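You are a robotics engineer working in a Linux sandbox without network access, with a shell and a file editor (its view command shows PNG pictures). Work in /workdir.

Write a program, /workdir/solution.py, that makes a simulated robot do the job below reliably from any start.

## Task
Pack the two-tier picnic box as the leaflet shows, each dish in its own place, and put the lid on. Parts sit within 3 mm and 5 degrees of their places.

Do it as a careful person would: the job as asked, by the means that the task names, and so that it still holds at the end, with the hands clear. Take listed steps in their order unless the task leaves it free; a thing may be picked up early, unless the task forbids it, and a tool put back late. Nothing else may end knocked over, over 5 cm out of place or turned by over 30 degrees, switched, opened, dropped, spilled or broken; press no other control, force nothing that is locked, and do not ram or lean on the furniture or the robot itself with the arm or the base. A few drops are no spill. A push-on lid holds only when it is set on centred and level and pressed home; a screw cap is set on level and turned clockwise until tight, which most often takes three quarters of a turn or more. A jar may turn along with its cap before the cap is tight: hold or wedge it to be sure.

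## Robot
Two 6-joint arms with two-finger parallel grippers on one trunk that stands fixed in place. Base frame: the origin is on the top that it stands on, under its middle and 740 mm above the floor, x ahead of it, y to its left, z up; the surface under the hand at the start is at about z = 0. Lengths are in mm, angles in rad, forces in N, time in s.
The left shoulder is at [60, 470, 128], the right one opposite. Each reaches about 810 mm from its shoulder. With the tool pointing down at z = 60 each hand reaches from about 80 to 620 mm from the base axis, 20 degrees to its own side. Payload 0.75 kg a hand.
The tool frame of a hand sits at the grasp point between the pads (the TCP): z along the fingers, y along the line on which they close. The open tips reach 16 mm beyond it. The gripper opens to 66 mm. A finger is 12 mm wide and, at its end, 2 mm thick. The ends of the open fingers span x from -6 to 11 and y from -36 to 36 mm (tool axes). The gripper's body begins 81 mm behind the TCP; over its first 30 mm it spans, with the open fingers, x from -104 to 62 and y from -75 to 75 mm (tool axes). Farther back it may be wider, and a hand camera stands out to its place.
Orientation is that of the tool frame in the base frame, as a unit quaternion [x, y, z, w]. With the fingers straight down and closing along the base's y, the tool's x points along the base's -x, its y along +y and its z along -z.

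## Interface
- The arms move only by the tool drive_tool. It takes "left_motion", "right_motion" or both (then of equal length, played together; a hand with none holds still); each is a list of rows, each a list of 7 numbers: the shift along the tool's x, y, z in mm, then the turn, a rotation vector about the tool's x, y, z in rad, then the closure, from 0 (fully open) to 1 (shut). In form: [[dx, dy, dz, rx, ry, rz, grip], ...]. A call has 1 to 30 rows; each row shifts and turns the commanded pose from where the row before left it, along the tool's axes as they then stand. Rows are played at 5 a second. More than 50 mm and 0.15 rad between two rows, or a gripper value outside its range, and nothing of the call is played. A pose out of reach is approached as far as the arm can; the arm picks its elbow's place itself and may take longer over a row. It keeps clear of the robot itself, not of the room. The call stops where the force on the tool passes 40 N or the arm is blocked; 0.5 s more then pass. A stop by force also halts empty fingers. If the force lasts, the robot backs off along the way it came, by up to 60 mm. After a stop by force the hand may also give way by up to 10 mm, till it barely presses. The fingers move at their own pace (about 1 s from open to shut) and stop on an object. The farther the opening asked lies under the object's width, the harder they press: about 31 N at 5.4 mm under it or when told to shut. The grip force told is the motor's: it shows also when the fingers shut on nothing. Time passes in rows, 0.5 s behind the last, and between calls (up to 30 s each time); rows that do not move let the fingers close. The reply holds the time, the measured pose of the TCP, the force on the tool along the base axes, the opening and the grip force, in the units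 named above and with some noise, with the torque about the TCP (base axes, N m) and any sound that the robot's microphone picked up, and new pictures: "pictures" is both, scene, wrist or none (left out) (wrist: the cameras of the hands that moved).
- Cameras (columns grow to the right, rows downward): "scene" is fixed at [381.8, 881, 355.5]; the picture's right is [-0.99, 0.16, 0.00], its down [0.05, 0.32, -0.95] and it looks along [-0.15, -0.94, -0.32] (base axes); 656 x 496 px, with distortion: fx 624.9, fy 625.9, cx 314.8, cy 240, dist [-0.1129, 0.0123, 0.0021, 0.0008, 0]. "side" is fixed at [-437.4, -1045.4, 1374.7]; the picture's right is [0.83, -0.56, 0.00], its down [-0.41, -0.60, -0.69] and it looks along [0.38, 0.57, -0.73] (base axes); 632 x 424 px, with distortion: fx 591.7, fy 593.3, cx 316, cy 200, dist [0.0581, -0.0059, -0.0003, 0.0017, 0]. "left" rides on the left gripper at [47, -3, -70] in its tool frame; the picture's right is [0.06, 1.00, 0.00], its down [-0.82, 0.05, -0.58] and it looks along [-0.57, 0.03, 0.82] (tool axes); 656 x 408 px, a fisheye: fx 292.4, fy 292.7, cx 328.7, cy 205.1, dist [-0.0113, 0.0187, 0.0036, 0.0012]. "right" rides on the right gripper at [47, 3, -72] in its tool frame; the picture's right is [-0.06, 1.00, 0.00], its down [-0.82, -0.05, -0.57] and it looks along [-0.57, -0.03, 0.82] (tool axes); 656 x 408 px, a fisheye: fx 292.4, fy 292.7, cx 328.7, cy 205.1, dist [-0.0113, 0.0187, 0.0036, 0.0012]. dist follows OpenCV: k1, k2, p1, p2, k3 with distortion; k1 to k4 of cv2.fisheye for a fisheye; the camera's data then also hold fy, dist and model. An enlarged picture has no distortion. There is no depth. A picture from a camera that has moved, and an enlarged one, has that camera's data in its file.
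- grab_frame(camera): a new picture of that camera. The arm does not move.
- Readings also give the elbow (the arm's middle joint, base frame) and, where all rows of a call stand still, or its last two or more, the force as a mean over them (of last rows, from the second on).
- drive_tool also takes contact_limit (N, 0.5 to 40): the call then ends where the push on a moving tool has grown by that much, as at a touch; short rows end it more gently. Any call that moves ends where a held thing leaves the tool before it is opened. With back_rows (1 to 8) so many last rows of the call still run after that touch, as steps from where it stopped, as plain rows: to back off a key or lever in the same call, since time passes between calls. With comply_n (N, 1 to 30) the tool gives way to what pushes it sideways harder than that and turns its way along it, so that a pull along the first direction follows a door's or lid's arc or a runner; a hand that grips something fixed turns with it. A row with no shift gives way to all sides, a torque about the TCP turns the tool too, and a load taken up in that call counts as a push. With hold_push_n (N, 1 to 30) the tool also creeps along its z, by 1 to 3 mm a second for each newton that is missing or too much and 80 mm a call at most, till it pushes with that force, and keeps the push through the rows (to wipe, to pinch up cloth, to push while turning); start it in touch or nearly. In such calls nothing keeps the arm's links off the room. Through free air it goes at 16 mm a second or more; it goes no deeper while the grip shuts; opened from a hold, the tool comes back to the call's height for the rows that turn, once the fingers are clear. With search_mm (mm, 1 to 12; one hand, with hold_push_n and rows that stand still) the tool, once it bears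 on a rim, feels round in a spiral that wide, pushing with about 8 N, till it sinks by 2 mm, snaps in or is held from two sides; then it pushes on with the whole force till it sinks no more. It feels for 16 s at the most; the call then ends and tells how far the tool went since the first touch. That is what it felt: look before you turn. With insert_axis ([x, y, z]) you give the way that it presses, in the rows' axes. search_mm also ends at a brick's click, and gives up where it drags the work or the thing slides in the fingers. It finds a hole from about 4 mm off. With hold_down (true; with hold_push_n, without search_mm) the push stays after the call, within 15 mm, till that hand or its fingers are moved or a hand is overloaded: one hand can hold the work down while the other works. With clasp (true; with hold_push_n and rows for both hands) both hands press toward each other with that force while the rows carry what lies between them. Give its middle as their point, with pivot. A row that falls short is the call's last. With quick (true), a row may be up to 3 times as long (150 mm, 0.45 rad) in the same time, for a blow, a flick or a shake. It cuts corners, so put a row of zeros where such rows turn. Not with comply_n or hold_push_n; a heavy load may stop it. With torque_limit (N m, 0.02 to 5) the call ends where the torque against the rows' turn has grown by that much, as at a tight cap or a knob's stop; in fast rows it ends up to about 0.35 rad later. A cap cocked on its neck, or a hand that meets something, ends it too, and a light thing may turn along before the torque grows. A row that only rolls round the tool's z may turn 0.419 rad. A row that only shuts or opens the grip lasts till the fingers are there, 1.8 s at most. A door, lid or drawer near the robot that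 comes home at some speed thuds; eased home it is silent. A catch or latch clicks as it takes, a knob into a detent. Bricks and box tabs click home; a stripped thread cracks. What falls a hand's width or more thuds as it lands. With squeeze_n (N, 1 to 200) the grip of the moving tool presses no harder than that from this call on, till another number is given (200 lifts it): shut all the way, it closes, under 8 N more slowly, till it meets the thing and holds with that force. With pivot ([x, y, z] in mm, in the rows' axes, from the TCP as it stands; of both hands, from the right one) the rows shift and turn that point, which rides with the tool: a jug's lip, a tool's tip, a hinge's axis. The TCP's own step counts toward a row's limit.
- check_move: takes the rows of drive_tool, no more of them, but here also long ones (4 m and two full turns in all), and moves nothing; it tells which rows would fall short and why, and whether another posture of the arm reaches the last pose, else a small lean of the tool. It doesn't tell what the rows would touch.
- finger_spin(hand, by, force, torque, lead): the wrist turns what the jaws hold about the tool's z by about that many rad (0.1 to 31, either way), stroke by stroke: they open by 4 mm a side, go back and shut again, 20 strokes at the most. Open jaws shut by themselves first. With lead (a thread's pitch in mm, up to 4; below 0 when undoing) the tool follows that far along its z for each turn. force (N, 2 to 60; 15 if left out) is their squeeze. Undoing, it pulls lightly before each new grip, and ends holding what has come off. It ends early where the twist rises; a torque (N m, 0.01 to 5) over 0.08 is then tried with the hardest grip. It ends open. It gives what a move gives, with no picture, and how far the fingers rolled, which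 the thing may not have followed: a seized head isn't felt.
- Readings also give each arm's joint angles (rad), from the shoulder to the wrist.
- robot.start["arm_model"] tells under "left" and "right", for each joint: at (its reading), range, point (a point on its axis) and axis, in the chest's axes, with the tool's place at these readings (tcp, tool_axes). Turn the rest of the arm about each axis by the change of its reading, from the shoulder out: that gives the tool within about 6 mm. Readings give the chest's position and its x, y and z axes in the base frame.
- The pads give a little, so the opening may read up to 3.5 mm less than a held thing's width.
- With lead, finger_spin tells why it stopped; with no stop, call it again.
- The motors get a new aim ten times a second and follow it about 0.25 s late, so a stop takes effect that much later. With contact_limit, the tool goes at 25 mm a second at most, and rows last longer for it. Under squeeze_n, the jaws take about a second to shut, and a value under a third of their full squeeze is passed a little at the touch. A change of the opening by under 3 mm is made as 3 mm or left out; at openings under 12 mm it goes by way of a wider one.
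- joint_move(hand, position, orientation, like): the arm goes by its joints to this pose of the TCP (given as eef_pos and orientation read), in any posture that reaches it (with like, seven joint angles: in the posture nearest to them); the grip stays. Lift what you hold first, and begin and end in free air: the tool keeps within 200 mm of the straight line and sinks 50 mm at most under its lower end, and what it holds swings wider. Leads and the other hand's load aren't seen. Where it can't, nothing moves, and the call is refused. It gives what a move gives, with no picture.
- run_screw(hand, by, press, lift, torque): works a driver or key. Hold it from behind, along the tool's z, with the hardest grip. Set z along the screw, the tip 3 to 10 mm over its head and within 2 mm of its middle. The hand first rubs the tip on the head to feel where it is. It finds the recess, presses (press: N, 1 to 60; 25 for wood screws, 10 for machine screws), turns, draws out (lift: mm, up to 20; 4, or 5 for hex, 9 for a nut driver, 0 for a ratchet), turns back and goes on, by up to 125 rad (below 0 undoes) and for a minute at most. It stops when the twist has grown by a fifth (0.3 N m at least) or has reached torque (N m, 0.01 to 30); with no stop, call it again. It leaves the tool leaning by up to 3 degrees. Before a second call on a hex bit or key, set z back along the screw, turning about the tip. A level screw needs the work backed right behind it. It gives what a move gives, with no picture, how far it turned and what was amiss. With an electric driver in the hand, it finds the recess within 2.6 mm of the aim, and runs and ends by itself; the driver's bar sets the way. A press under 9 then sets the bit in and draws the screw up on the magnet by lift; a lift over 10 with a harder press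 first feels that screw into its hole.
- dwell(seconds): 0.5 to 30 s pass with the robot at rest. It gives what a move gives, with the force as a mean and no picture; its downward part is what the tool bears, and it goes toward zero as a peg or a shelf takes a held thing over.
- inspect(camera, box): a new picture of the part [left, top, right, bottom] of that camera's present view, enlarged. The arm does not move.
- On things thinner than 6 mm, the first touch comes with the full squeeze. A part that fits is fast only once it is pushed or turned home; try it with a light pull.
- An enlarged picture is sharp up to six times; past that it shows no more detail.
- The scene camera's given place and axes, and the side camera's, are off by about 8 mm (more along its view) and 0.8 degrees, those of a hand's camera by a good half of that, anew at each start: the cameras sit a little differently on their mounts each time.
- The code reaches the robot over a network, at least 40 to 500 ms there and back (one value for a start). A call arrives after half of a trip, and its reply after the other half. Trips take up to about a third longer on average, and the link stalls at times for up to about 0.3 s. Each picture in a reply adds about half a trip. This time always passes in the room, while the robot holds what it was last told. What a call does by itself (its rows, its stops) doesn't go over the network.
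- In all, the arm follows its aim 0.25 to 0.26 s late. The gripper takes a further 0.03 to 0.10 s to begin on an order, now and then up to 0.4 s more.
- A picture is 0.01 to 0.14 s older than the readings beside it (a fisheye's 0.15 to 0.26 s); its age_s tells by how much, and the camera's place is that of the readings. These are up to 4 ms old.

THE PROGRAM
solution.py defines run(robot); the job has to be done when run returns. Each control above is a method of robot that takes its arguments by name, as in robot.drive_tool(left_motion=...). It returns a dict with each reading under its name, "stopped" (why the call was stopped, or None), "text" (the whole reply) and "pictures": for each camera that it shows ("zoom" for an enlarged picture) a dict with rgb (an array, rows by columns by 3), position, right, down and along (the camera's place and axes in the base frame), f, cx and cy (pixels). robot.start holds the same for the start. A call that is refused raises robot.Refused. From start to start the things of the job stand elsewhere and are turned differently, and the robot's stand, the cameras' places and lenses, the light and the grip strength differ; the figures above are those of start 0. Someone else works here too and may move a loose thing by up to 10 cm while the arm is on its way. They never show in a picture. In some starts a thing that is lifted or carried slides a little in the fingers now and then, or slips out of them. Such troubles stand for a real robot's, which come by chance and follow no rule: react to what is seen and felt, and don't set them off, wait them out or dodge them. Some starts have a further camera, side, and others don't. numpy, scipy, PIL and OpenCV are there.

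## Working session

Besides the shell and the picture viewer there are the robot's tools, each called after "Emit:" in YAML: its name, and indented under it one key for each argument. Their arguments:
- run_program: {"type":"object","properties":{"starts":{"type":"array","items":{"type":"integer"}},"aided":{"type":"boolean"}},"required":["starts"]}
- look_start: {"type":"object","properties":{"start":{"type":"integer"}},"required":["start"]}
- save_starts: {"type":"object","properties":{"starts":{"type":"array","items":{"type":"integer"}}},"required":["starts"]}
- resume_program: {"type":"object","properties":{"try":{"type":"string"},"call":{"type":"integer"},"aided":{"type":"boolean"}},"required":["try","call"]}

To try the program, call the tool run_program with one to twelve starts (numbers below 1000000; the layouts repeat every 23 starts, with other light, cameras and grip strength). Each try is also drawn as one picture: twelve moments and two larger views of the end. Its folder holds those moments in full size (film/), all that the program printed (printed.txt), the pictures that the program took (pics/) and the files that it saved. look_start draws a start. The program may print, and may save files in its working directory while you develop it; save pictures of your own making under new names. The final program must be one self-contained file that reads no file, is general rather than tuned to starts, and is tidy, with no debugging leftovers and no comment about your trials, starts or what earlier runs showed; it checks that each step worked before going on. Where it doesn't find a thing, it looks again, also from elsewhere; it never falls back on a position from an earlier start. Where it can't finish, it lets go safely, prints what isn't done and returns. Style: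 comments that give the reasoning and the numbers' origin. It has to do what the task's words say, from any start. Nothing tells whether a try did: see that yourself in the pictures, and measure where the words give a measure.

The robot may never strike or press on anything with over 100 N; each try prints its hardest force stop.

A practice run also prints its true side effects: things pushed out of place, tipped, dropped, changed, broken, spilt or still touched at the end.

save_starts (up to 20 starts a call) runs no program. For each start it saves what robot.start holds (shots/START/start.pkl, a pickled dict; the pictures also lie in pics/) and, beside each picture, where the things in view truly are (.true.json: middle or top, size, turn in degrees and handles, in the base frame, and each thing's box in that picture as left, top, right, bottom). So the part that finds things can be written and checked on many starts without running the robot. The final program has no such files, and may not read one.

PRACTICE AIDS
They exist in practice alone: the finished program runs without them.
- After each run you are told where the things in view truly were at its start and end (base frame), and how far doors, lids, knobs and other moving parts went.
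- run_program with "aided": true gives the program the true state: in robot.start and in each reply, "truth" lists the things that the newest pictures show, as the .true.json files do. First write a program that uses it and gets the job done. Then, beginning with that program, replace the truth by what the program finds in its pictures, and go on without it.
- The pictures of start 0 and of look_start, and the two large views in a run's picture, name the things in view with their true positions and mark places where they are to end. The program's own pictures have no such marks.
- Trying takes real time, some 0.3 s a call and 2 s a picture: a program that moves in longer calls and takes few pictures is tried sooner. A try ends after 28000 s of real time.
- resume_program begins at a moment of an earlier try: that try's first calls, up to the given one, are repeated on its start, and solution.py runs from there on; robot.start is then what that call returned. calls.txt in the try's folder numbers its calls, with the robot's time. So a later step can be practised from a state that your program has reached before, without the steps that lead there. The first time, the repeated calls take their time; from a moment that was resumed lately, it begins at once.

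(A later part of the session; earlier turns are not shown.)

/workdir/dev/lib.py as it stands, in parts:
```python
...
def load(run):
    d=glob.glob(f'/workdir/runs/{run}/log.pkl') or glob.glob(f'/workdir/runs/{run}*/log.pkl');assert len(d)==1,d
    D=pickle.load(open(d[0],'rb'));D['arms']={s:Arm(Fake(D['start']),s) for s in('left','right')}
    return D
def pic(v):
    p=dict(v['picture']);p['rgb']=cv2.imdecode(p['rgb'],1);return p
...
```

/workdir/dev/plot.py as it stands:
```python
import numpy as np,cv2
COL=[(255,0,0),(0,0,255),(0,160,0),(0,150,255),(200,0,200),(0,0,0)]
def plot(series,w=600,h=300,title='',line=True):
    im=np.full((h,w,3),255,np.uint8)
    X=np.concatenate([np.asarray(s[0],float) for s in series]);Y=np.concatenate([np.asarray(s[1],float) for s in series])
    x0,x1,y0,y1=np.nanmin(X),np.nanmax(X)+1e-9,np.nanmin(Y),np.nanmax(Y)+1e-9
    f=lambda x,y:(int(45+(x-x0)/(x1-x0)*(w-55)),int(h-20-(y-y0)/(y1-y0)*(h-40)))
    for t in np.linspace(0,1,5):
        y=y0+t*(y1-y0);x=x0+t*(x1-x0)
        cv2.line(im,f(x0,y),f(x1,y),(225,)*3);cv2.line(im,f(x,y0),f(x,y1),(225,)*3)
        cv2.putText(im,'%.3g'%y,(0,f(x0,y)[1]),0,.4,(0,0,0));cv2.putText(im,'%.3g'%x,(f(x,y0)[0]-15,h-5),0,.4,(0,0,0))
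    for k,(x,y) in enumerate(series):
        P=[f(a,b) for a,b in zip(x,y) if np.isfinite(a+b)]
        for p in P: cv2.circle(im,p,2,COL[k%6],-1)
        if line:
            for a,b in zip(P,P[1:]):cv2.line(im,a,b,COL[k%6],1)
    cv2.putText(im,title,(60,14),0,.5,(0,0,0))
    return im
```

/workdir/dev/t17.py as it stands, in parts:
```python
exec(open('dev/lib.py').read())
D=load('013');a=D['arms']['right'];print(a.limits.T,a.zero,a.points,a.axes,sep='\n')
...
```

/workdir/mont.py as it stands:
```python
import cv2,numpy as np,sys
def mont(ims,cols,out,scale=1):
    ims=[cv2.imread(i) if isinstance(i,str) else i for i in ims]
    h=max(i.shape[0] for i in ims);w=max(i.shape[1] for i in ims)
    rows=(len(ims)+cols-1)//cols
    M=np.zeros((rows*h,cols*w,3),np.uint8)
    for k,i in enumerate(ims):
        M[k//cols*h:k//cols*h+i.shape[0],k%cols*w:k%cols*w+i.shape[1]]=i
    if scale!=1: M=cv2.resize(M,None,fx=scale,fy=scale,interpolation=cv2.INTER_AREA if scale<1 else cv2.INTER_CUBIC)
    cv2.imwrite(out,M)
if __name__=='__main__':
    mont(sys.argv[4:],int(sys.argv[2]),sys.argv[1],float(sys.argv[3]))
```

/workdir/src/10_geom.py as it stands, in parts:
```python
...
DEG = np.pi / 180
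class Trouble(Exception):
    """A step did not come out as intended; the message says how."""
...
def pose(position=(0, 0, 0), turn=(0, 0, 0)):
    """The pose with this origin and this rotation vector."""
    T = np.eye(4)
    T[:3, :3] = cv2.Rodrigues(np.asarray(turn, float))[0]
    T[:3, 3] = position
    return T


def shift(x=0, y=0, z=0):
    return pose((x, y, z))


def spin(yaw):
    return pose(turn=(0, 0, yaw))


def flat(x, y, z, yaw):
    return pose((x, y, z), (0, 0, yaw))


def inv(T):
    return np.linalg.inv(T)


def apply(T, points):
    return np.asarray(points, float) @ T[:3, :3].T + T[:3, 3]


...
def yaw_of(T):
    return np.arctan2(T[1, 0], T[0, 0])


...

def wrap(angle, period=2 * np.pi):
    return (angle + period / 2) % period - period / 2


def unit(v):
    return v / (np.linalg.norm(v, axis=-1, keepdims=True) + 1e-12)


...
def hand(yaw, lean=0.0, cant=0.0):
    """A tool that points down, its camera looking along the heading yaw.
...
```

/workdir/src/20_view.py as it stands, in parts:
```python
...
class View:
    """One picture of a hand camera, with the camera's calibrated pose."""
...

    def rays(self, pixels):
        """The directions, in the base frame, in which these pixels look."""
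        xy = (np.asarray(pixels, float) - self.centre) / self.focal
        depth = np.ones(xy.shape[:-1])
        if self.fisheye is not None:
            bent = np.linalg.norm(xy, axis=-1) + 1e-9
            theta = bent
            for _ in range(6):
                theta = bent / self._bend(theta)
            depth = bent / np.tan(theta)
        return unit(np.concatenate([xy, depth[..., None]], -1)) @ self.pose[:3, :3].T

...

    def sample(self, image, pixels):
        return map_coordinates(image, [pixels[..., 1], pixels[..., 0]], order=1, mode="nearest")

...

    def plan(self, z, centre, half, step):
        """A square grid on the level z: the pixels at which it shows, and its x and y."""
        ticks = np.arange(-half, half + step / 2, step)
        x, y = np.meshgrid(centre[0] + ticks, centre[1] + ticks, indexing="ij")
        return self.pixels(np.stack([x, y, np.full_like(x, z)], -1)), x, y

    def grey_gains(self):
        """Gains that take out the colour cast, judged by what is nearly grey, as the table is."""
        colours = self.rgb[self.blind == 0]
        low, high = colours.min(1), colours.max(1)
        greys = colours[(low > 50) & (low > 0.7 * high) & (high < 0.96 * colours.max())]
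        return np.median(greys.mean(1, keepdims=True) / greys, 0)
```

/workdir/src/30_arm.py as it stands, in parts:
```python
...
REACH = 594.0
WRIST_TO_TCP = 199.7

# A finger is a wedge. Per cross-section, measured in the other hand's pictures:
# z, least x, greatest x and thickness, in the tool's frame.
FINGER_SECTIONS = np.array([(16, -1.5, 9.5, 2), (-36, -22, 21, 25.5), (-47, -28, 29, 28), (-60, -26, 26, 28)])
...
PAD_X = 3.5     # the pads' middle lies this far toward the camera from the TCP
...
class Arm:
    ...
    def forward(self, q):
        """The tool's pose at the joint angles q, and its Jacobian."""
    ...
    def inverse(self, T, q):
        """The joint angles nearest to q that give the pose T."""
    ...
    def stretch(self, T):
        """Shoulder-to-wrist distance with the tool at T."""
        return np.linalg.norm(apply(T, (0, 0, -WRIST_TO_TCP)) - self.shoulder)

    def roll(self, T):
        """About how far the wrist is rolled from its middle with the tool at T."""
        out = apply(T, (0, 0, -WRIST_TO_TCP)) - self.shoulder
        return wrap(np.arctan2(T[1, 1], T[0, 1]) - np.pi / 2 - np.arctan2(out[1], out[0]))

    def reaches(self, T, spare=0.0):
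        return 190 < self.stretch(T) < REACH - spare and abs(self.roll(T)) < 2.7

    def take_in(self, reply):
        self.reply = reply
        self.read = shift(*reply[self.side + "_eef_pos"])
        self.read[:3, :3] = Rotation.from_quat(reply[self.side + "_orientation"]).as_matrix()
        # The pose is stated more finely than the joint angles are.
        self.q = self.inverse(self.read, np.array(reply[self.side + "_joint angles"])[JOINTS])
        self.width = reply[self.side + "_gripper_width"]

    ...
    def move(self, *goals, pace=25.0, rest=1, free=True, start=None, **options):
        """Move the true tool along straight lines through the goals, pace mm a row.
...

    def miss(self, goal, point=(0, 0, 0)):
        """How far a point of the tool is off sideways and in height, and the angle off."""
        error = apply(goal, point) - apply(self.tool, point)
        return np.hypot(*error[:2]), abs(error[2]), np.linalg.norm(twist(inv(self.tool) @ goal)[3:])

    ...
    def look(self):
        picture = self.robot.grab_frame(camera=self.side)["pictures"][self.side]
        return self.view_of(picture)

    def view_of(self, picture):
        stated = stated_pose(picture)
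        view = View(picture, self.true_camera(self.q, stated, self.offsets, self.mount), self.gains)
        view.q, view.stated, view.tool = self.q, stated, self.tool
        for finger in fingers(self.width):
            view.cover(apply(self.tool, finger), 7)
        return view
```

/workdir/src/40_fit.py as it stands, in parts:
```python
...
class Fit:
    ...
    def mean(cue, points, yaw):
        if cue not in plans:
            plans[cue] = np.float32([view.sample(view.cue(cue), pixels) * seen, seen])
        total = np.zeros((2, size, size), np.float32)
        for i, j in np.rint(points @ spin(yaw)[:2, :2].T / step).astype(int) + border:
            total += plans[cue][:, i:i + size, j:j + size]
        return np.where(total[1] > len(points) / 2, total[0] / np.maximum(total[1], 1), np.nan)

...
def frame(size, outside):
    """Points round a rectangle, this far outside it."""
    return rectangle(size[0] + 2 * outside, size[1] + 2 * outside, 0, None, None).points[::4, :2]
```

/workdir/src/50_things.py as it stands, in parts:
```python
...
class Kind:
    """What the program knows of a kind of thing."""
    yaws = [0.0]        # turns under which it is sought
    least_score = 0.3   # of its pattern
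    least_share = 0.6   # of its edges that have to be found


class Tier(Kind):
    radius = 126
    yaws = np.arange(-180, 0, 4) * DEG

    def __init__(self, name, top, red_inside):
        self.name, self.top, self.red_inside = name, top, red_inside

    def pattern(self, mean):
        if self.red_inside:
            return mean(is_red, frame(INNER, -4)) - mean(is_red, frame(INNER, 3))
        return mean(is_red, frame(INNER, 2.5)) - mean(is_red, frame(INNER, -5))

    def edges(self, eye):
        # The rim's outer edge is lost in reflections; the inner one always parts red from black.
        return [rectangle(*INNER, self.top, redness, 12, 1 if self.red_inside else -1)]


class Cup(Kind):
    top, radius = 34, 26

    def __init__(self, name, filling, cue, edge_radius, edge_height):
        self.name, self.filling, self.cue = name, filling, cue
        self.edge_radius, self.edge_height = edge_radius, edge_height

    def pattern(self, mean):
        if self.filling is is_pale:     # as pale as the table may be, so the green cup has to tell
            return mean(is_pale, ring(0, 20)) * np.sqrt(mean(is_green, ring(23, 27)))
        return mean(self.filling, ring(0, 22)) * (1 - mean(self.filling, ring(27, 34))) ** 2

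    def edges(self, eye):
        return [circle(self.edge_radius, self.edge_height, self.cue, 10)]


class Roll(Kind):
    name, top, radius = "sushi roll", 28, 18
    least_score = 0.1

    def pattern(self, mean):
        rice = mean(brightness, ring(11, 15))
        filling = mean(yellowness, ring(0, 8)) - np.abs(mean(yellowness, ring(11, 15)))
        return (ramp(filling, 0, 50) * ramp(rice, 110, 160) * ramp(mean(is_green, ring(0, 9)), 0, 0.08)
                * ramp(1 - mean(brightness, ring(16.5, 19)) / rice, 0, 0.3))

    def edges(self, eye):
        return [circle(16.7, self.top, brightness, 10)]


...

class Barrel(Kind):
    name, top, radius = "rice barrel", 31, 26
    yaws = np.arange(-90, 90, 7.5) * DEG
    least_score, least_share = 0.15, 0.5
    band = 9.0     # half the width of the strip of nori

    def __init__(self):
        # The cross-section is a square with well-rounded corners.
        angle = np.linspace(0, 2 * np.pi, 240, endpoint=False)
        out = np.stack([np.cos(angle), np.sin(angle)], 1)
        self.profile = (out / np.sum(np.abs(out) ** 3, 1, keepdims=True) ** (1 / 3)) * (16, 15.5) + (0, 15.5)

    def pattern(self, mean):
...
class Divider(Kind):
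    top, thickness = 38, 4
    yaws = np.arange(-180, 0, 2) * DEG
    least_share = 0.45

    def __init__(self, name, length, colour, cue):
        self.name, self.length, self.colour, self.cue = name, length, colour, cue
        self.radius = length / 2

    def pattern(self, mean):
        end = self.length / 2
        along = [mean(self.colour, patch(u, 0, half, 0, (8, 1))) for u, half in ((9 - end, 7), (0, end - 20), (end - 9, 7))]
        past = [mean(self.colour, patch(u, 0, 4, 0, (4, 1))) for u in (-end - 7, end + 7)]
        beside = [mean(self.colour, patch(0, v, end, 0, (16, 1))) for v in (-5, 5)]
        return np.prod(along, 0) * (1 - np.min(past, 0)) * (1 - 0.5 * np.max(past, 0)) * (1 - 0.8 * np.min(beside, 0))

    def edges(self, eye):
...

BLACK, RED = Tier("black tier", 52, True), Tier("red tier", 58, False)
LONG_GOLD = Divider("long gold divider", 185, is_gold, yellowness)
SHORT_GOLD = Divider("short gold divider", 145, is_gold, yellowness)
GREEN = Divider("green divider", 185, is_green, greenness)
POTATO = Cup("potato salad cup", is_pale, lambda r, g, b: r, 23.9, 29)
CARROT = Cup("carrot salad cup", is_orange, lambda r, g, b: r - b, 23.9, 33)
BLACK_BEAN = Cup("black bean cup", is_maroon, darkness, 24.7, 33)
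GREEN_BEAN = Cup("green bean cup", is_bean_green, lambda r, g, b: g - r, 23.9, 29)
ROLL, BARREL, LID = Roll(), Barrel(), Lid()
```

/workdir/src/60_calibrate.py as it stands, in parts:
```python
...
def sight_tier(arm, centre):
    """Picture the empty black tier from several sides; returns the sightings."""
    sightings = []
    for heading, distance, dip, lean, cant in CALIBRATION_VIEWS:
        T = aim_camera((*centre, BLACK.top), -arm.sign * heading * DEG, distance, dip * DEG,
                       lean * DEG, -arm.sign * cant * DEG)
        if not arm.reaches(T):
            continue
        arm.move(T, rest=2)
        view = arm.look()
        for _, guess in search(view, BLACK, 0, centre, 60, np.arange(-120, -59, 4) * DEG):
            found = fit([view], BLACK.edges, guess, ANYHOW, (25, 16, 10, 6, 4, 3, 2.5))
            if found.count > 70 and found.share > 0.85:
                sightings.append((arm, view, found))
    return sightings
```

View /workdir/v/a.png

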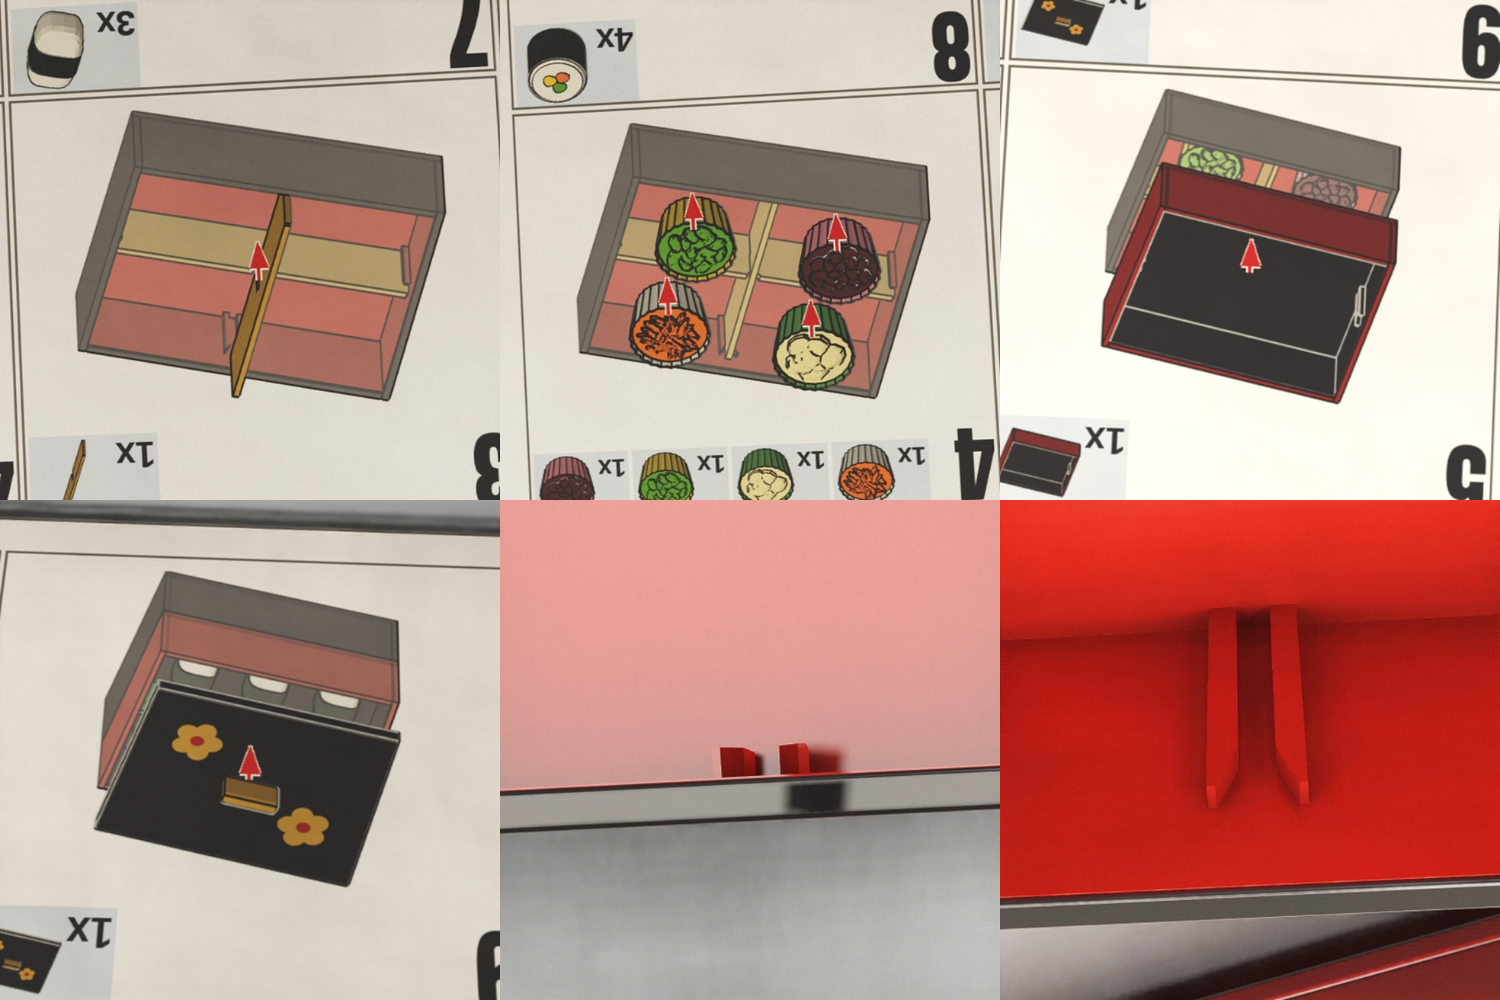

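View /workdir/v/b.png

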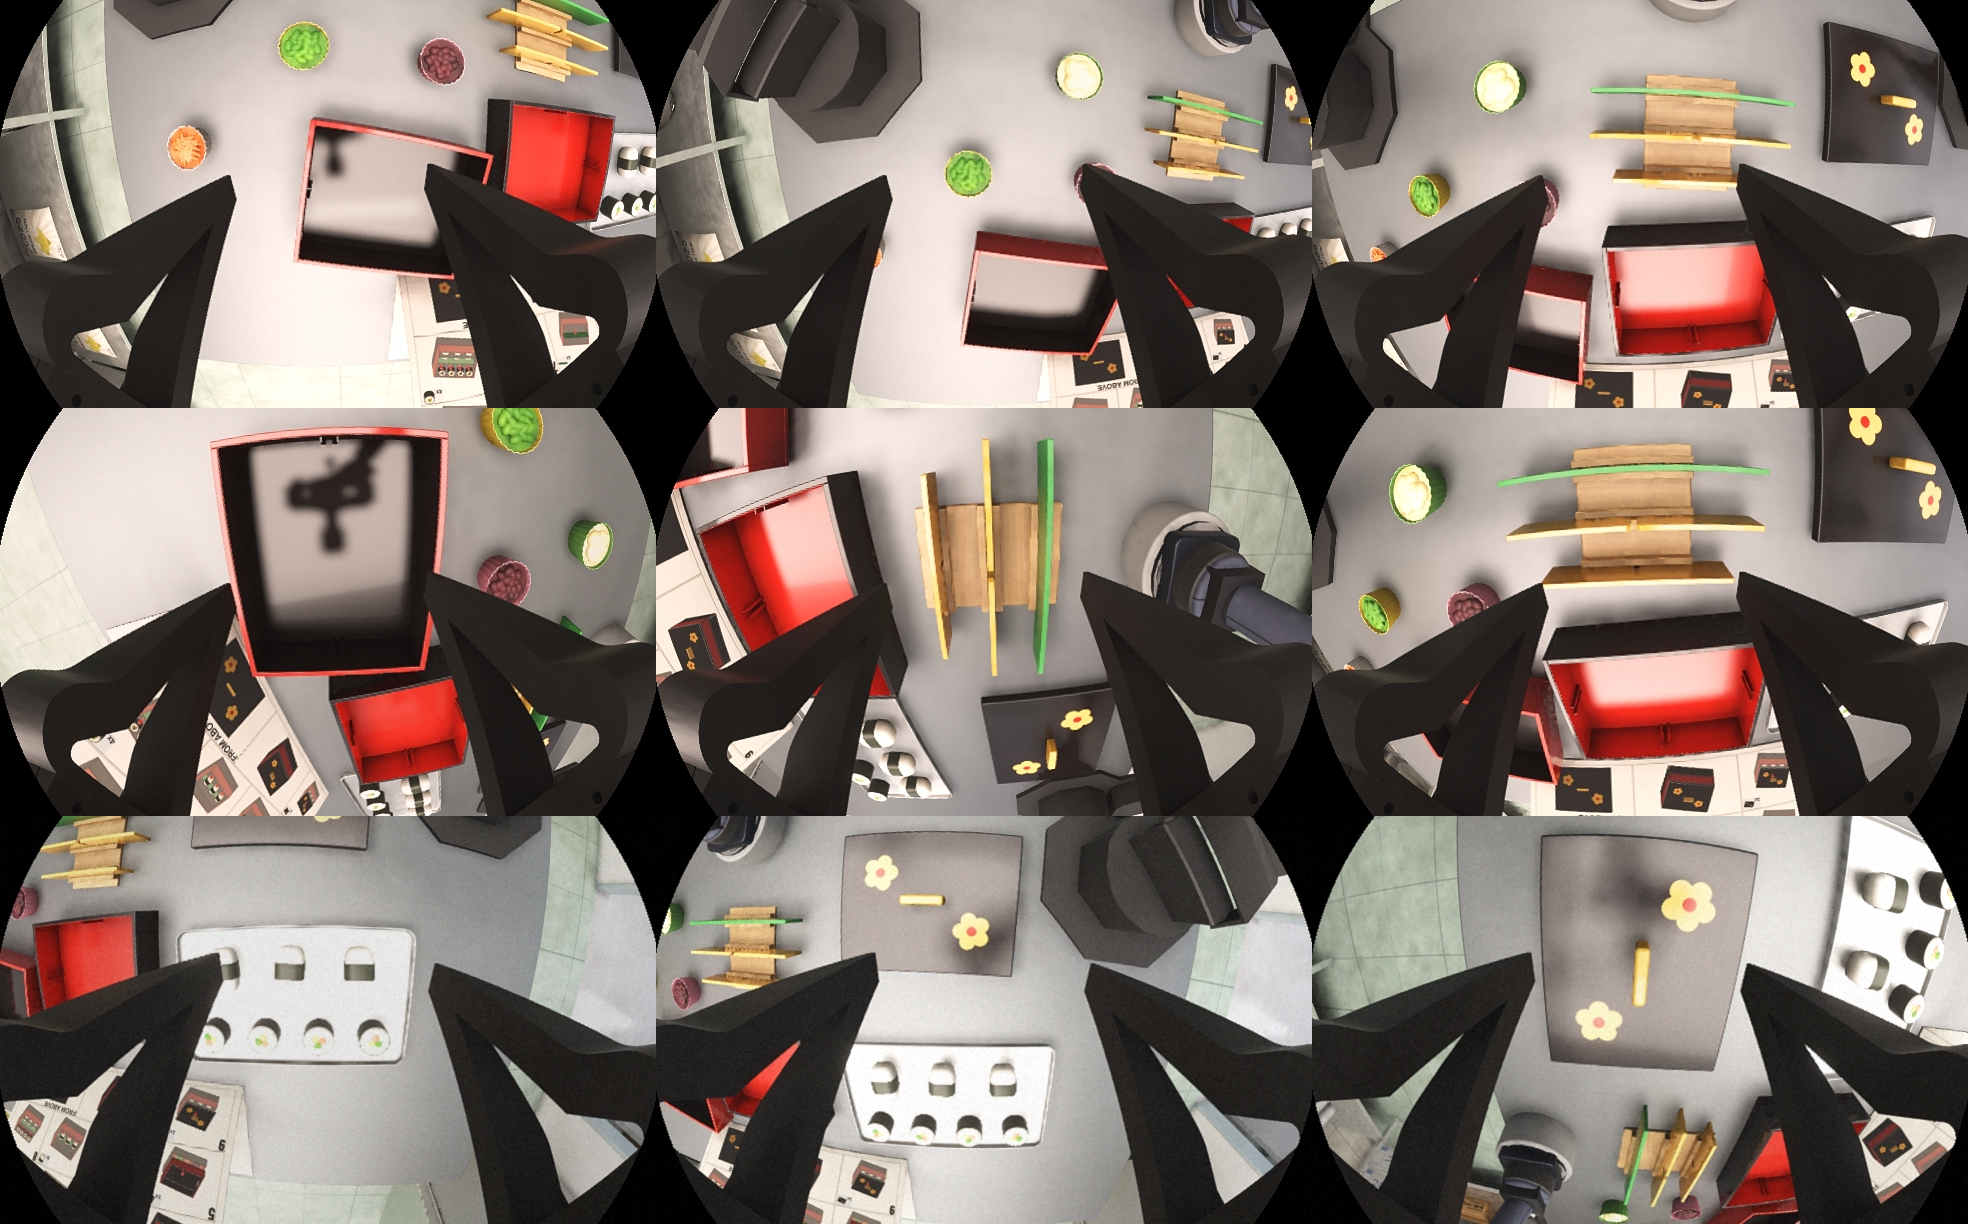

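```bash
cd /workdir && python3 - <<'E'
p='src/10_geom.py';s=open(p).read()
s=s.replace('''def wrap(angle,''','''def raised(T, z):
    """T, lifted to the height z if it lies lower."""
    return shift(z=max(z - T[2, 3], 0)) @ T


def apart(A, B):
    """The distance between two poses as seen from above."""
    return np.linalg.norm(A[:2, 3] - B[:2, 3])


def wrap(angle,''')
open(p,'w').write(s)

p='src/20_view.py';s=open(p).read()
a=s.index('    def plan(self');b=s.index('    def grey_gains')
s=s[:a]+s[b:]
a=s.index('    def rays(self');b=s.index('    def sample(')
rays=s[a:b];s=s[:a]+s[b:]
open(p,'w').write(s)
open('dev/lib.py','a').write('\nclass _R:\n'+rays+'View.rays=_R.rays;View.on_level=_R.on_level\n')

p='src/30_arm.py';s=open(p).read()
a=s.index('    def reaches(self');b=s.index('    def take_in')
s=s[:a]+'''    def joints_for(self, T):
        """The joint angles for the pose T in the arm's usual posture, or None if there are none."""
        if self.stretch(T) > REACH:
            return None
        try:
            q = wrap(self.inverse(T, self.zero))
        except Trouble:
            return None
        return q if np.all((q > self.limits[:, 0] + 0.15) & (q < self.limits[:, 1] - 0.15)) else None

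    def within_reach(self, T):
        """T, with the tool tilted toward the shoulder as far as the arm needs to get there."""
        axis = unit(np.cross(T[:3, 3] - self.shoulder, (0, 0, 1)))
        for angle in np.arange(0, 60, 2) * DEG:
            tilted = T.copy()
            tilted[:3, :3] = pose(turn=axis * angle)[:3, :3] @ T[:3, :3]
            if self.stretch(tilted) < REACH - 2:
                break
        return tilted

'''+s[b:]
s=s.replace('''    def miss(self, goal''','''    def travel(self, goal, height, pace=40.0):
        """Go up to the height, across, and down to the goal."""
        start, end = (self.within_reach(raised(T, height)) for T in (self.tool, goal))
        postures = [self.joints_for(T) for T in (start, end)]
        if any(q is None for q in postures):
            raise Trouble(f"the {self.side} arm has no way to {goal[:3, 3].round()}")
        # Halfway the hand is turned as the joints would have it, so that the
        # wrist rolls round the side on which it can.
        halfway = self.forward(np.mean(postures, 0))[0]
        halfway[:3, 3] = (start[:3, 3] + end[:3, 3]) / 2
        # The arm trails its command and would cut the corners without a rest.
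        self.move(start, start, self.within_reach(halfway), end, end, goal, pace=pace, rest=2)

    def miss(self, goal''')
s=s.replace('''    def view_of(self, picture):''','''    def look_closely(self, points):
        """An enlarged picture of the part of the view in which these points lie."""
        pixels = self.look().pixels(points)
        low, high = np.maximum(pixels.min(0) - 8, 0), np.minimum(pixels.max(0) + 8, PICTURE_SIZE)
        reply = self.robot.inspect(camera=self.side, box=[int(edge) for edge in (*low, *high)])
        return self.view_of(reply["pictures"]["zoom"])

    def view_of(self, picture):''')
s=s.replace('''WRIST_TO_TCP = 199.7
''','''WRIST_TO_TCP = 199.7
PICTURE_SIZE = (656, 408)
''')
open(p,'w').write(s)

p='src/60_calibrate.py';s=open(p).read()
s=s.replace('if not arm.reaches(T):','if arm.joints_for(T) is None:')
open(p,'w').write(s)
E
python3 - <<'E'
exec(open('/workdir/dev/lib.py').read())
D=load('013_start4')
for n,name,k,r in D['log'][-14:]:
    if name=='drive_tool':
        m=[k[x] for x in k if 'motion' in x][0];print(n,[x for x in k],m[-1][6]*66,r['left_gripper_width'],r['right_gripper_width'])
print([ (v['tag'],pic(v)['rgb'].shape,round(v['picture']['f'])) for v in D['views'][14:22]])
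print(D['start']['arm_model']['left'])
print(D['log'][-1][3].keys())
E
```

```text
71 ['right_motion'] 0.0 66.0 66.0
72 ['left_motion'] 0.0 66.0 66.0
75 ['left_motion'] 0.0 66.0 66.0
76 ['right_motion'] 16.0 66.0 50.0
78 ['right_motion'] 30.000000000000004 66.0 36.0
80 ['right_motion'] 46.0 66.0 20.0
82 ['right_motion'] 62.0 66.0 4.0
[('p3/wide', (408, 656, 3), 292), ('p3', (656, 656, 3), 1361), ('p4/wide', (408, 656, 3), 292), ('p4', (656, 656, 3), 1371), ('p8/wide', (408, 656, 3), 292), ('p8', (656, 656, 3), 1370), ('p7/wide', (408, 656, 3), 292), ('p7', (656, 656, 3), 1365)]
{'at': [0.8861, 0.19373, 0.0, 1.3446, 0.00175, 1.61687, 0.88663], 'range': [[-3.05433, 3.05433], [-1.81514, 1.22173], [0.0, 0.0], [0.03491, 3.10669], [-3.05433, 3.05433], [-1.8326, 2.19911], [-3.05433, 3.05433]], 'point': [[60.0, 470.0, -48.0], [60.0, 470.0, 0.0], [60.0, 470.0, 0.0], [133.5, 380.0, 282.9], [259.9, 225.1, 289.4], [323.1, 147.7, 292.6], [322.1, 148.7, 187.9]], 'axis': [[0.0, 0.0, -1.0], [0.7747, 0.6324, 0.0], [0.0, 0.0, 0.0], [0.7747, 0.6324, 0.0], [-0.6321, 0.7742, -0.0323], [0.7747, 0.6323, -0.0017], [0.01, -0.0095, 0.9999]], 'slides': [False, False, False, False, False, False, False], 'tcp': [321.2, 149.6, 92.9], 'tool_axes': [[-1.0, -0.0012, 0.0092], [-0.0011, 1.0, 0.0095], [-0.0092, 0.0095, -0.9999]]}
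dict_keys(['stopped', 'text', 'taken', 'truth'])
```

```bash
cd /workdir && python3 - <<'E'
p='src/50_things.py';s=open(p).read()
s=s.replace('''    """What the program knows of a kind of thing."""
    yaws = [0.0]        # turns under which it is sought
    least_score = 0.3   # of its pattern
    least_share = 0.6   # of its edges that have to be found
''','''    """What the program knows of a kind of thing.

    body lists upright columns that enclose it: x, y, half length, half width,
    a radius by which that rectangle is grown, and the height.
    """
    yaws = [0.0]        # turns under which it is sought
    least_score = 0.3   # of its pattern
    least_share = 0.7   # of its edges that have to be found
    # How it is held: the turns that leave it the same, the width between the
    # pads, the squeeze, the tips' depths under its top, and the tool's leans.
    turns = np.array([0, 180]) * DEG
    spots = [(0, 0)]
    squeeze = 200       # no limit


class Dish(Kind):
    turns = np.arange(-180, 180, 7.5) * DEG
    leans = np.arange(-10, 31, 5) * DEG
    squeeze = 4         # well under the 7 N that dent soft food
''')
s=s.replace('''    radius = 126
    yaws = np.arange(-180, 0, 4) * DEG

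    def __init__(self, name, top, red_inside):
        self.name, self.top, self.red_inside = name, top, red_inside
''','''    radius = 126
    yaws = np.arange(-180, 0, 4) * DEG
    least_share = 0.8
    width, depths, leans = 5, [34], [0]
    spots = [(0, -75.5), (0, 75.5)]     # the middles of the long walls

    def __init__(self, name, floor, top, red_inside):
        self.name, self.floor, self.top, self.red_inside = name, floor, top, red_inside
        self.body = [wall for side in (-1, 1)
                     for wall in ((side * 95.5, 0, 2.5, 78, 0, top), (0, side * 75.5, 98, 2.5, 0, top))]
''')
s=s.replace('''class Cup(Kind):
    top, radius = 34, 26

    def __init__(self, name, filling, cue, edge_radius, edge_height):
        self.name, self.filling, self.cue = name, filling, cue
''','''class Cup(Dish):
    top, radius = 34, 26
    body = [(0, 0, 0, 0, radius, top)]
    width, depths = 52, [10, 13, 16]

    def __init__(self, name, filling, cue, edge_radius, edge_height):
        self.name, self.filling, self.cue = name, filling, cue
        self.least_score = 0.3 if filling is is_pale else 0.55
''')
s=s.replace('''class Roll(Kind):
    name, top, radius = "sushi roll", 28, 18
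    least_score = 0.1
''','''class Roll(Dish):
    name, top, radius = "sushi roll", 28, 18
    least_score, least_share = 0.1, 0.4
    body = [(0, 0, 0, 0, radius, top)]
    width, depths = 36, [8, 11, 14]
''')
s=s.replace('''class Barrel(Kind):''','''class Barrel(Dish):''').replace('''    band = 9.0 ''','''    body = [(0, 0, 18, 8, 8, top)]
    width, depths, turns = 32, [14, 17], Kind.turns
    band = 9.0 ''')
s=s.replace('''    least_share = 0.45

    def __init__(self, name, length, colour, cue):
        self.name, self.length, self.colour, self.cue = name, length, colour, cue
        self.radius = length / 2
''','''    least_score, least_share = 0.4, 0.5
    width, depths, leans = thickness, [15], [0]
    spots = [(-18, 0)]      # beside the notch, and clear of the divider that crosses there

    def __init__(self, name, length, colour, cue):
        self.name, self.length, self.colour, self.cue = name, length, colour, cue
        self.radius = length / 2
        self.body = [(0, 0, length / 2, self.thickness / 2, 0, self.top)]
''')
s=s.replace('''    least_score = 0.1
    flowers''','''    least_score, least_share = 0.13, 0.75
    body = [(0, 0, 98, 78, 0, top), (0, 0, 23, 4, 0, 42)]
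    width, depths, leans = 8, [-5], np.arange(0, 21, 5) * DEG     # held by its handle, down to 5 mm over the plate
    flowers''')
s=s.replace('Tier("black tier", 52, True), Tier("red tier", 58, False)','Tier("black tier", 6, 52, True), Tier("red tier", 12, 58, False)')
open(p,'w').write(s)
E
cat > src/70_plan.py <<'E'

# ---------------------------------------------------------------------------
# Choosing a grasp
# ---------------------------------------------------------------------------

# The robot's mast and the arms' feet, as columns in the base frame.
ROBOT_BODY = [(0, 0, 0, 0, 58, 45)] + [
    (60, side * 470, 0, 0, radius, top) for side in (-1, 1) for radius, top in ((115, 25), (75, 190))]
# The leaflet stands this far behind the box's middle and leans back by this much.
LEAFLET_BEHIND, LEAFLET_LEAN, LEAFLET_HALF_WIDTH = 150, 25 * DEG, 260


def hand_points(opening):
    """Points that outline the fingers and the gripper's body, in the tool's frame."""
    heights = np.r_[np.arange(16, -30, -2.5), np.arange(-30, -61, -6)]
    low, high, thick = (np.interp(-heights, -FINGER_SECTIONS[:, 0], FINGER_SECTIONS[:, k]) for k in (1, 2, 3))
    finger = [np.stack([x, side * (opening / 2 + y), heights], 1)
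              for side in (-1, 1) for x in (low, (low + high) / 2, high) for y in (0 * thick, thick)]
    rail = [(x, y, -70) for x in (-25, 25) for y in np.linspace(-80, 80, 9)]
    cameras = [(x, y, z) for x, z in ((62, -70), (-104, -81), (-125, -105), (-125, -155)) for y in (-25, 0, 25)]
    return np.vstack([*finger, rail, cameras])


def gaps_to(points, T, body):
    """How far these points are from the columns of a body that stands at T."""
    x, y, z = np.moveaxis(apply(inv(T), points), -1, 0)
    gaps = []
    for cx, cy, half_x, half_y, radius, top in body:
        dx, dy, dz = np.abs(x - cx) - half_x, np.abs(y - cy) - half_y, z - top
        beside = np.hypot(np.maximum(dx, 0), np.maximum(dy, 0)) + np.minimum(np.maximum(dx, dy), 0) - radius
        gaps.append(np.hypot(np.maximum(beside, 0), np.maximum(dz, 0)) + np.minimum(np.maximum(beside, dz), 0))
    return np.min(gaps, 0)


@dataclass
class Site:
    """Where a thing is taken from or put, and what stands round it as (kind, pose)."""
    pose: np.ndarray
    around: list
    lift: float         # how far the thing has to rise there to be clear of all that
    leaflet_x: float

    def clearances(self, tools, opening):
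        """For each pose of the tool, the least gap to anything but the thing itself.

        All obstacles are upright, so the way straight down to there is no tighter.
        """
        points = np.array([apply(T, hand_points(opening)) for T in tools])
        leaflet = ((self.leaflet_x - points[..., 0]) * np.cos(LEAFLET_LEAN) + points[..., 2] * np.sin(LEAFLET_LEAN)
                   - 10)    # its place is known no better than this
        gaps = [np.maximum(leaflet, np.abs(points[..., 1]) - LEAFLET_HALF_WIDTH),
                gaps_to(points, np.eye(4), ROBOT_BODY)]
        gaps += [gaps_to(points, T, kind.body) for kind, T in self.around if apart(T, self.pose) < kind.radius + 200]
        return np.min(gaps, (0, 2))

    def best_turn(self, arm, kind, grasp, wanted):
        """The cost, the thing's pose and the gap for the best way round to hold it here.

        wanted is the gap that counts as comfortable.
        """
        poses = [self.pose @ spin(turn) for turn in kind.turns]
        poses = [T for T in poses if abs(arm.roll(T @ grasp)) < 2.6
                 and arm.stretch(shift(z=self.lift) @ T @ grasp) < REACH - 4]
        if not poses:
            return np.inf, None, None
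        tools = [T @ grasp for T in poses]
        gaps = self.clearances(tools, kind.width)
        # A tight gap costs most; then a wrist rolled far, and an arm folded tight or stretched.
        costs = [12 * np.exp(-3 * gap / wanted) + (arm.roll(T) / 1.5) ** 2
                 + (max(260 - arm.stretch(T), 0) / 70) ** 2 + (max(arm.stretch(T) - 560, 0) / 30) ** 2
                 for T, gap in zip(tools, gaps)]
        for i in np.argsort(costs):
            if gaps[i] > -1 and arm.joints_for(tools[i]) is not None:
                return costs[i], poses[i], gaps[i]
        return np.inf, None, None


@dataclass
class Plan:
    cost: float
    grasp: np.ndarray       # the tool's pose in the thing's frame
    start: np.ndarray       # the thing's poses, turned so that the grasp suits them
    goal: np.ndarray
    openings: list          # of the fingers there


def plan_carry(arm, kind, start, goal):
    """The grasp that leaves the fingers most room at both sites."""
    plans = []
    for spot in kind.spots:
        for lean in kind.leans:
            for depth in kind.depths:
                # The pads' middle line meets the spot halfway down the part that they hold.
                tips = shift(spot[0] + np.tan(lean) * abs(depth) / 2, spot[1], kind.top - depth)
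                grasp = tips @ hand(0, lean) @ shift(-PAD_X, 0, -FINGER_SECTIONS[0, 0])
                costs, poses, gaps = zip(goal.best_turn(arm, kind, grasp, 6), start.best_turn(arm, kind, grasp, 12))
                if np.isfinite(sum(costs)):
                    # The fingers open by half of the room that they have.
                    plans.append(Plan(sum(costs) + (lean / 0.35) ** 2 + 0.2 * (max(kind.depths) - depth), grasp,
                                      *poses[::-1], [kind.width + np.clip(gap, 4, 18) for gap in gaps[::-1]]))
                    plans[-1].dbg = (round(lean / DEG), depth, np.round(gaps, 1))
    if not plans:
        raise Trouble(f"the {arm.side} arm has no grasp that takes the {kind.name} to its place")
    return min(plans, key=lambda plan: plan.cost)
E
cat > dev/t20.py <<'E'
exec(open('dev/lib.py').read())
import json,time
D=load('014_start3');L,R=D['arms']['left'],D['arms']['right']
K={k.name:k for k in(RED,LONG_GOLD,SHORT_GOLD,GREEN,POTATO,CARROT,BLACK_BEAN,GREEN_BEAN,ROLL,BARREL)};K['black lid']=LID
def layout(s):
    T={}
    for f in glob.glob(f'shots/{s}/pics/*.true.json')+glob.glob(f'shots/{s}/*.true.json'):
        d=json.load(open(f));d=d if isinstance(d,list) else d.get('things',d)
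        for t in d: T[(t['name'],round(t['centre'][0]),round(t['centre'][1]))]=t
    return [(K[t['name']],flat(*t['centre'][:2],t['foot_top_z'][0],(t['yaw']+(90 if 'barrel' in t['name'] else 0))*DEG)) for t in T.values()]
box=flat(345,0,0,-np.pi/2)
ST=[(LONG_GOLD,R,flat(0,0,6,0)),(SHORT_GOLD,R,flat(0,0,6,np.pi/2)),(POTATO,R,flat(-47.5,37.5,6,0)),(CARROT,R,flat(47.5,37.5,6,0)),(BLACK_BEAN,R,flat(-47.5,-37.5,6,0)),(GREEN_BEAN,R,flat(47.5,-37.5,6,0)),(RED,R,flat(0,0,46,0)),(GREEN,R,flat(0,0,58,0))]+[(BARREL,L,flat(u,-37.5,58,np.pi/2)) for u in(58,0,-58)]+[(ROLL,L,flat(u,37.5,58,0)) for u in(66,22,-22,-66)]+[(LID,L,flat(0,0,98,0))]
for s in map(int,sys.argv[1:]):
    loose=layout(s);packed=[(BLACK,box)];rim=52
    for k,a,P in ST:
        i=min((i for i,(kk,T) in enumerate(loose) if kk is k),key=lambda i:apart(loose[i][1],box));_,T=loose.pop(i);G=box@P;t=time.time()
        try:
            p=plan_carry(a,k,Site(T,loose+packed,45,495),Site(G,loose+packed,rim+10-G[2,3],495))
            print(s,k.name,P[:2,3],'cost %.1f'%p.cost,p.dbg,'head',round(yaw_of(p.start)/DEG),round(yaw_of(p.goal)/DEG),'stretch',round(a.stretch(p.start@p.grasp)),round(a.stretch(p.goal@p.grasp)),'t%.1f'%(time.time()-t))
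        except Trouble as e: print(s,e)
        packed.append((k,G));rim=104 if k is RED else rim
E
python3 dev/t20.py 2 9
```

```text
2 long gold divider [0. 0.] cost 0.2 (0, 15, array([53.4, 24.6])) head 65 90 stretch 488 550 t0.0
2 short gold divider [0. 0.] cost 1.6 (0, 15, array([ 4.8, 60.9])) head 65 0 stretch 479 555 t0.0
2 potato salad cup [-47.5  37.5] cost 2.9 (15, 10, array([ 5.6, 63.6])) head 80 30 stretch 252 576 t0.5
2 carrot salad cup [47.5 37.5] cost 2.3 (-10, 13, array([ 5.7, 29. ])) head 80 8 stretch 217 571 t0.6
2 black bean cup [-47.5 -37.5] cost 2.1 (10, 13, array([ 4.9, 29.7])) head 67 23 stretch 364 561 t0.6
2 green bean cup [ 47.5 -37.5] cost 1.6 (-5, 13, array([ 5.5, 37.6])) head 42 23 stretch 265 520 t0.7
2 red tier [0. 0.] cost 0.6 (0, 34, array([18. , 88.3])) head 101 90 stretch 342 541 t0.0
2 green divider [0. 0.] cost 0.3 (0, 15, array([37. , 18.5])) head 65 90 stretch 501 563 t0.0
2 rice barrel [ 58.  -37.5] cost 15.1 (25, 14, array([ 0.1, 31. ])) head 4 0 stretch 334 571 t0.1
2 rice barrel [  0.  -37.5] cost 0.6 (0, 17, array([14.9, 29.4])) head -3 0 stretch 355 556 t0.1
2 rice barrel [-58.  -37.5] cost 3.1 (0, 14, array([ 3.6, 48.1])) head 2 0 stretch 328 509 t0.1
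2 sushi roll [66.  37.5] cost 7.7 (25, 8, array([ 1.9, 20.5])) head -60 -82 stretch 389 567 t0.5
2 sushi roll [22.  37.5] cost 3.2 (15, 8, array([ 4.6, 20.5])) head -50 -38 stretch 388 563 t0.5
2 sushi roll [-22.   37.5] cost 2.7 (10, 8, array([ 4.8, 20.4])) head -3 -45 stretch 379 544 t0.5
2 sushi roll [-66.   37.5] cost 3.6 (0, 8, array([ 3.4, 77.4])) head -7 -90 stretch 398 545 t0.7
2 lid [0. 0.] cost 0.6 (5, -5, array([20.6, 91.7])) head -102 -90 stretch 248 574 t0.0
9 long gold divider [0. 0.] cost 0.2 (0, 15, array([53.4, 24.8])) head 89 90 stretch 494 550 t0.0
9 short gold divider [0. 0.] cost 1.6 (0, 15, array([ 4.8, 41.5])) head 89 0 stretch 504 555 t0.0
9 potato salad cup [-47.5  37.5] cost 3.2 (15, 10, array([ 5.6, 41.5])) head 52 30 stretch 220 576 t0.4
9 carrot salad cup [47.5 37.5] cost 2.5 (-10, 13, array([ 5.7, 22.2])) head 78 8 stretch 210 571 t0.6
9 black bean cup [-47.5 -37.5] cost 2.5 (10, 13, array([ 4.9, 18.4])) head 22 23 stretch 363 561 t0.5
9 green bean cup [ 47.5 -37.5] cost 1.6 (-5, 13, array([ 5.5, 84. ])) head 83 23 stretch 271 520 t0.6
9 red tier [0. 0.] cost 0.4 (0, 34, array([18. , 71.4])) head 91 90 stretch 370 541 t0.0
9 green divider [0. 0.] cost 0.2 (0, 15, array([37. , 52.4])) head 89 90 stretch 487 563 t0.0
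9 rice barrel [ 58.  -37.5] cost 15.3 (25, 14, array([ 0.1, 31.4])) head 15 0 stretch 331 571 t0.1
9 rice barrel [  0.  -37.5] cost 0.7 (0, 17, array([14.9, 29.9])) head 8 0 stretch 324 556 t0.1
9 rice barrel [-58.  -37.5] cost 3.2 (0, 14, array([ 3.6, 48.3])) head 13 0 stretch 283 509 t0.1
9 sushi roll [66.  37.5] cost 7.6 (25, 8, array([ 1.9, 21. ])) head -49 -82 stretch 357 567 t0.5
9 sushi roll [22.  37.5] cost 3.1 (15, 8, array([ 4.6, 20.6])) head -39 -38 stretch 350 563 t0.4
9 sushi roll [-22.   37.5] cost 2.6 (10, 8, array([ 4.8, 21.9])) head -37 -45 stretch 335 544 t0.5
9 sushi roll [-66.   37.5] cost 3.6 (0, 8, array([  3.4, 110.9])) head -12 -90 stretch 343 545 t0.7
9 lid [0. 0.] cost 0.5 (5, -5, array([20.6, 99.6])) head -90 -90 stretch 259 574 t0.0
```

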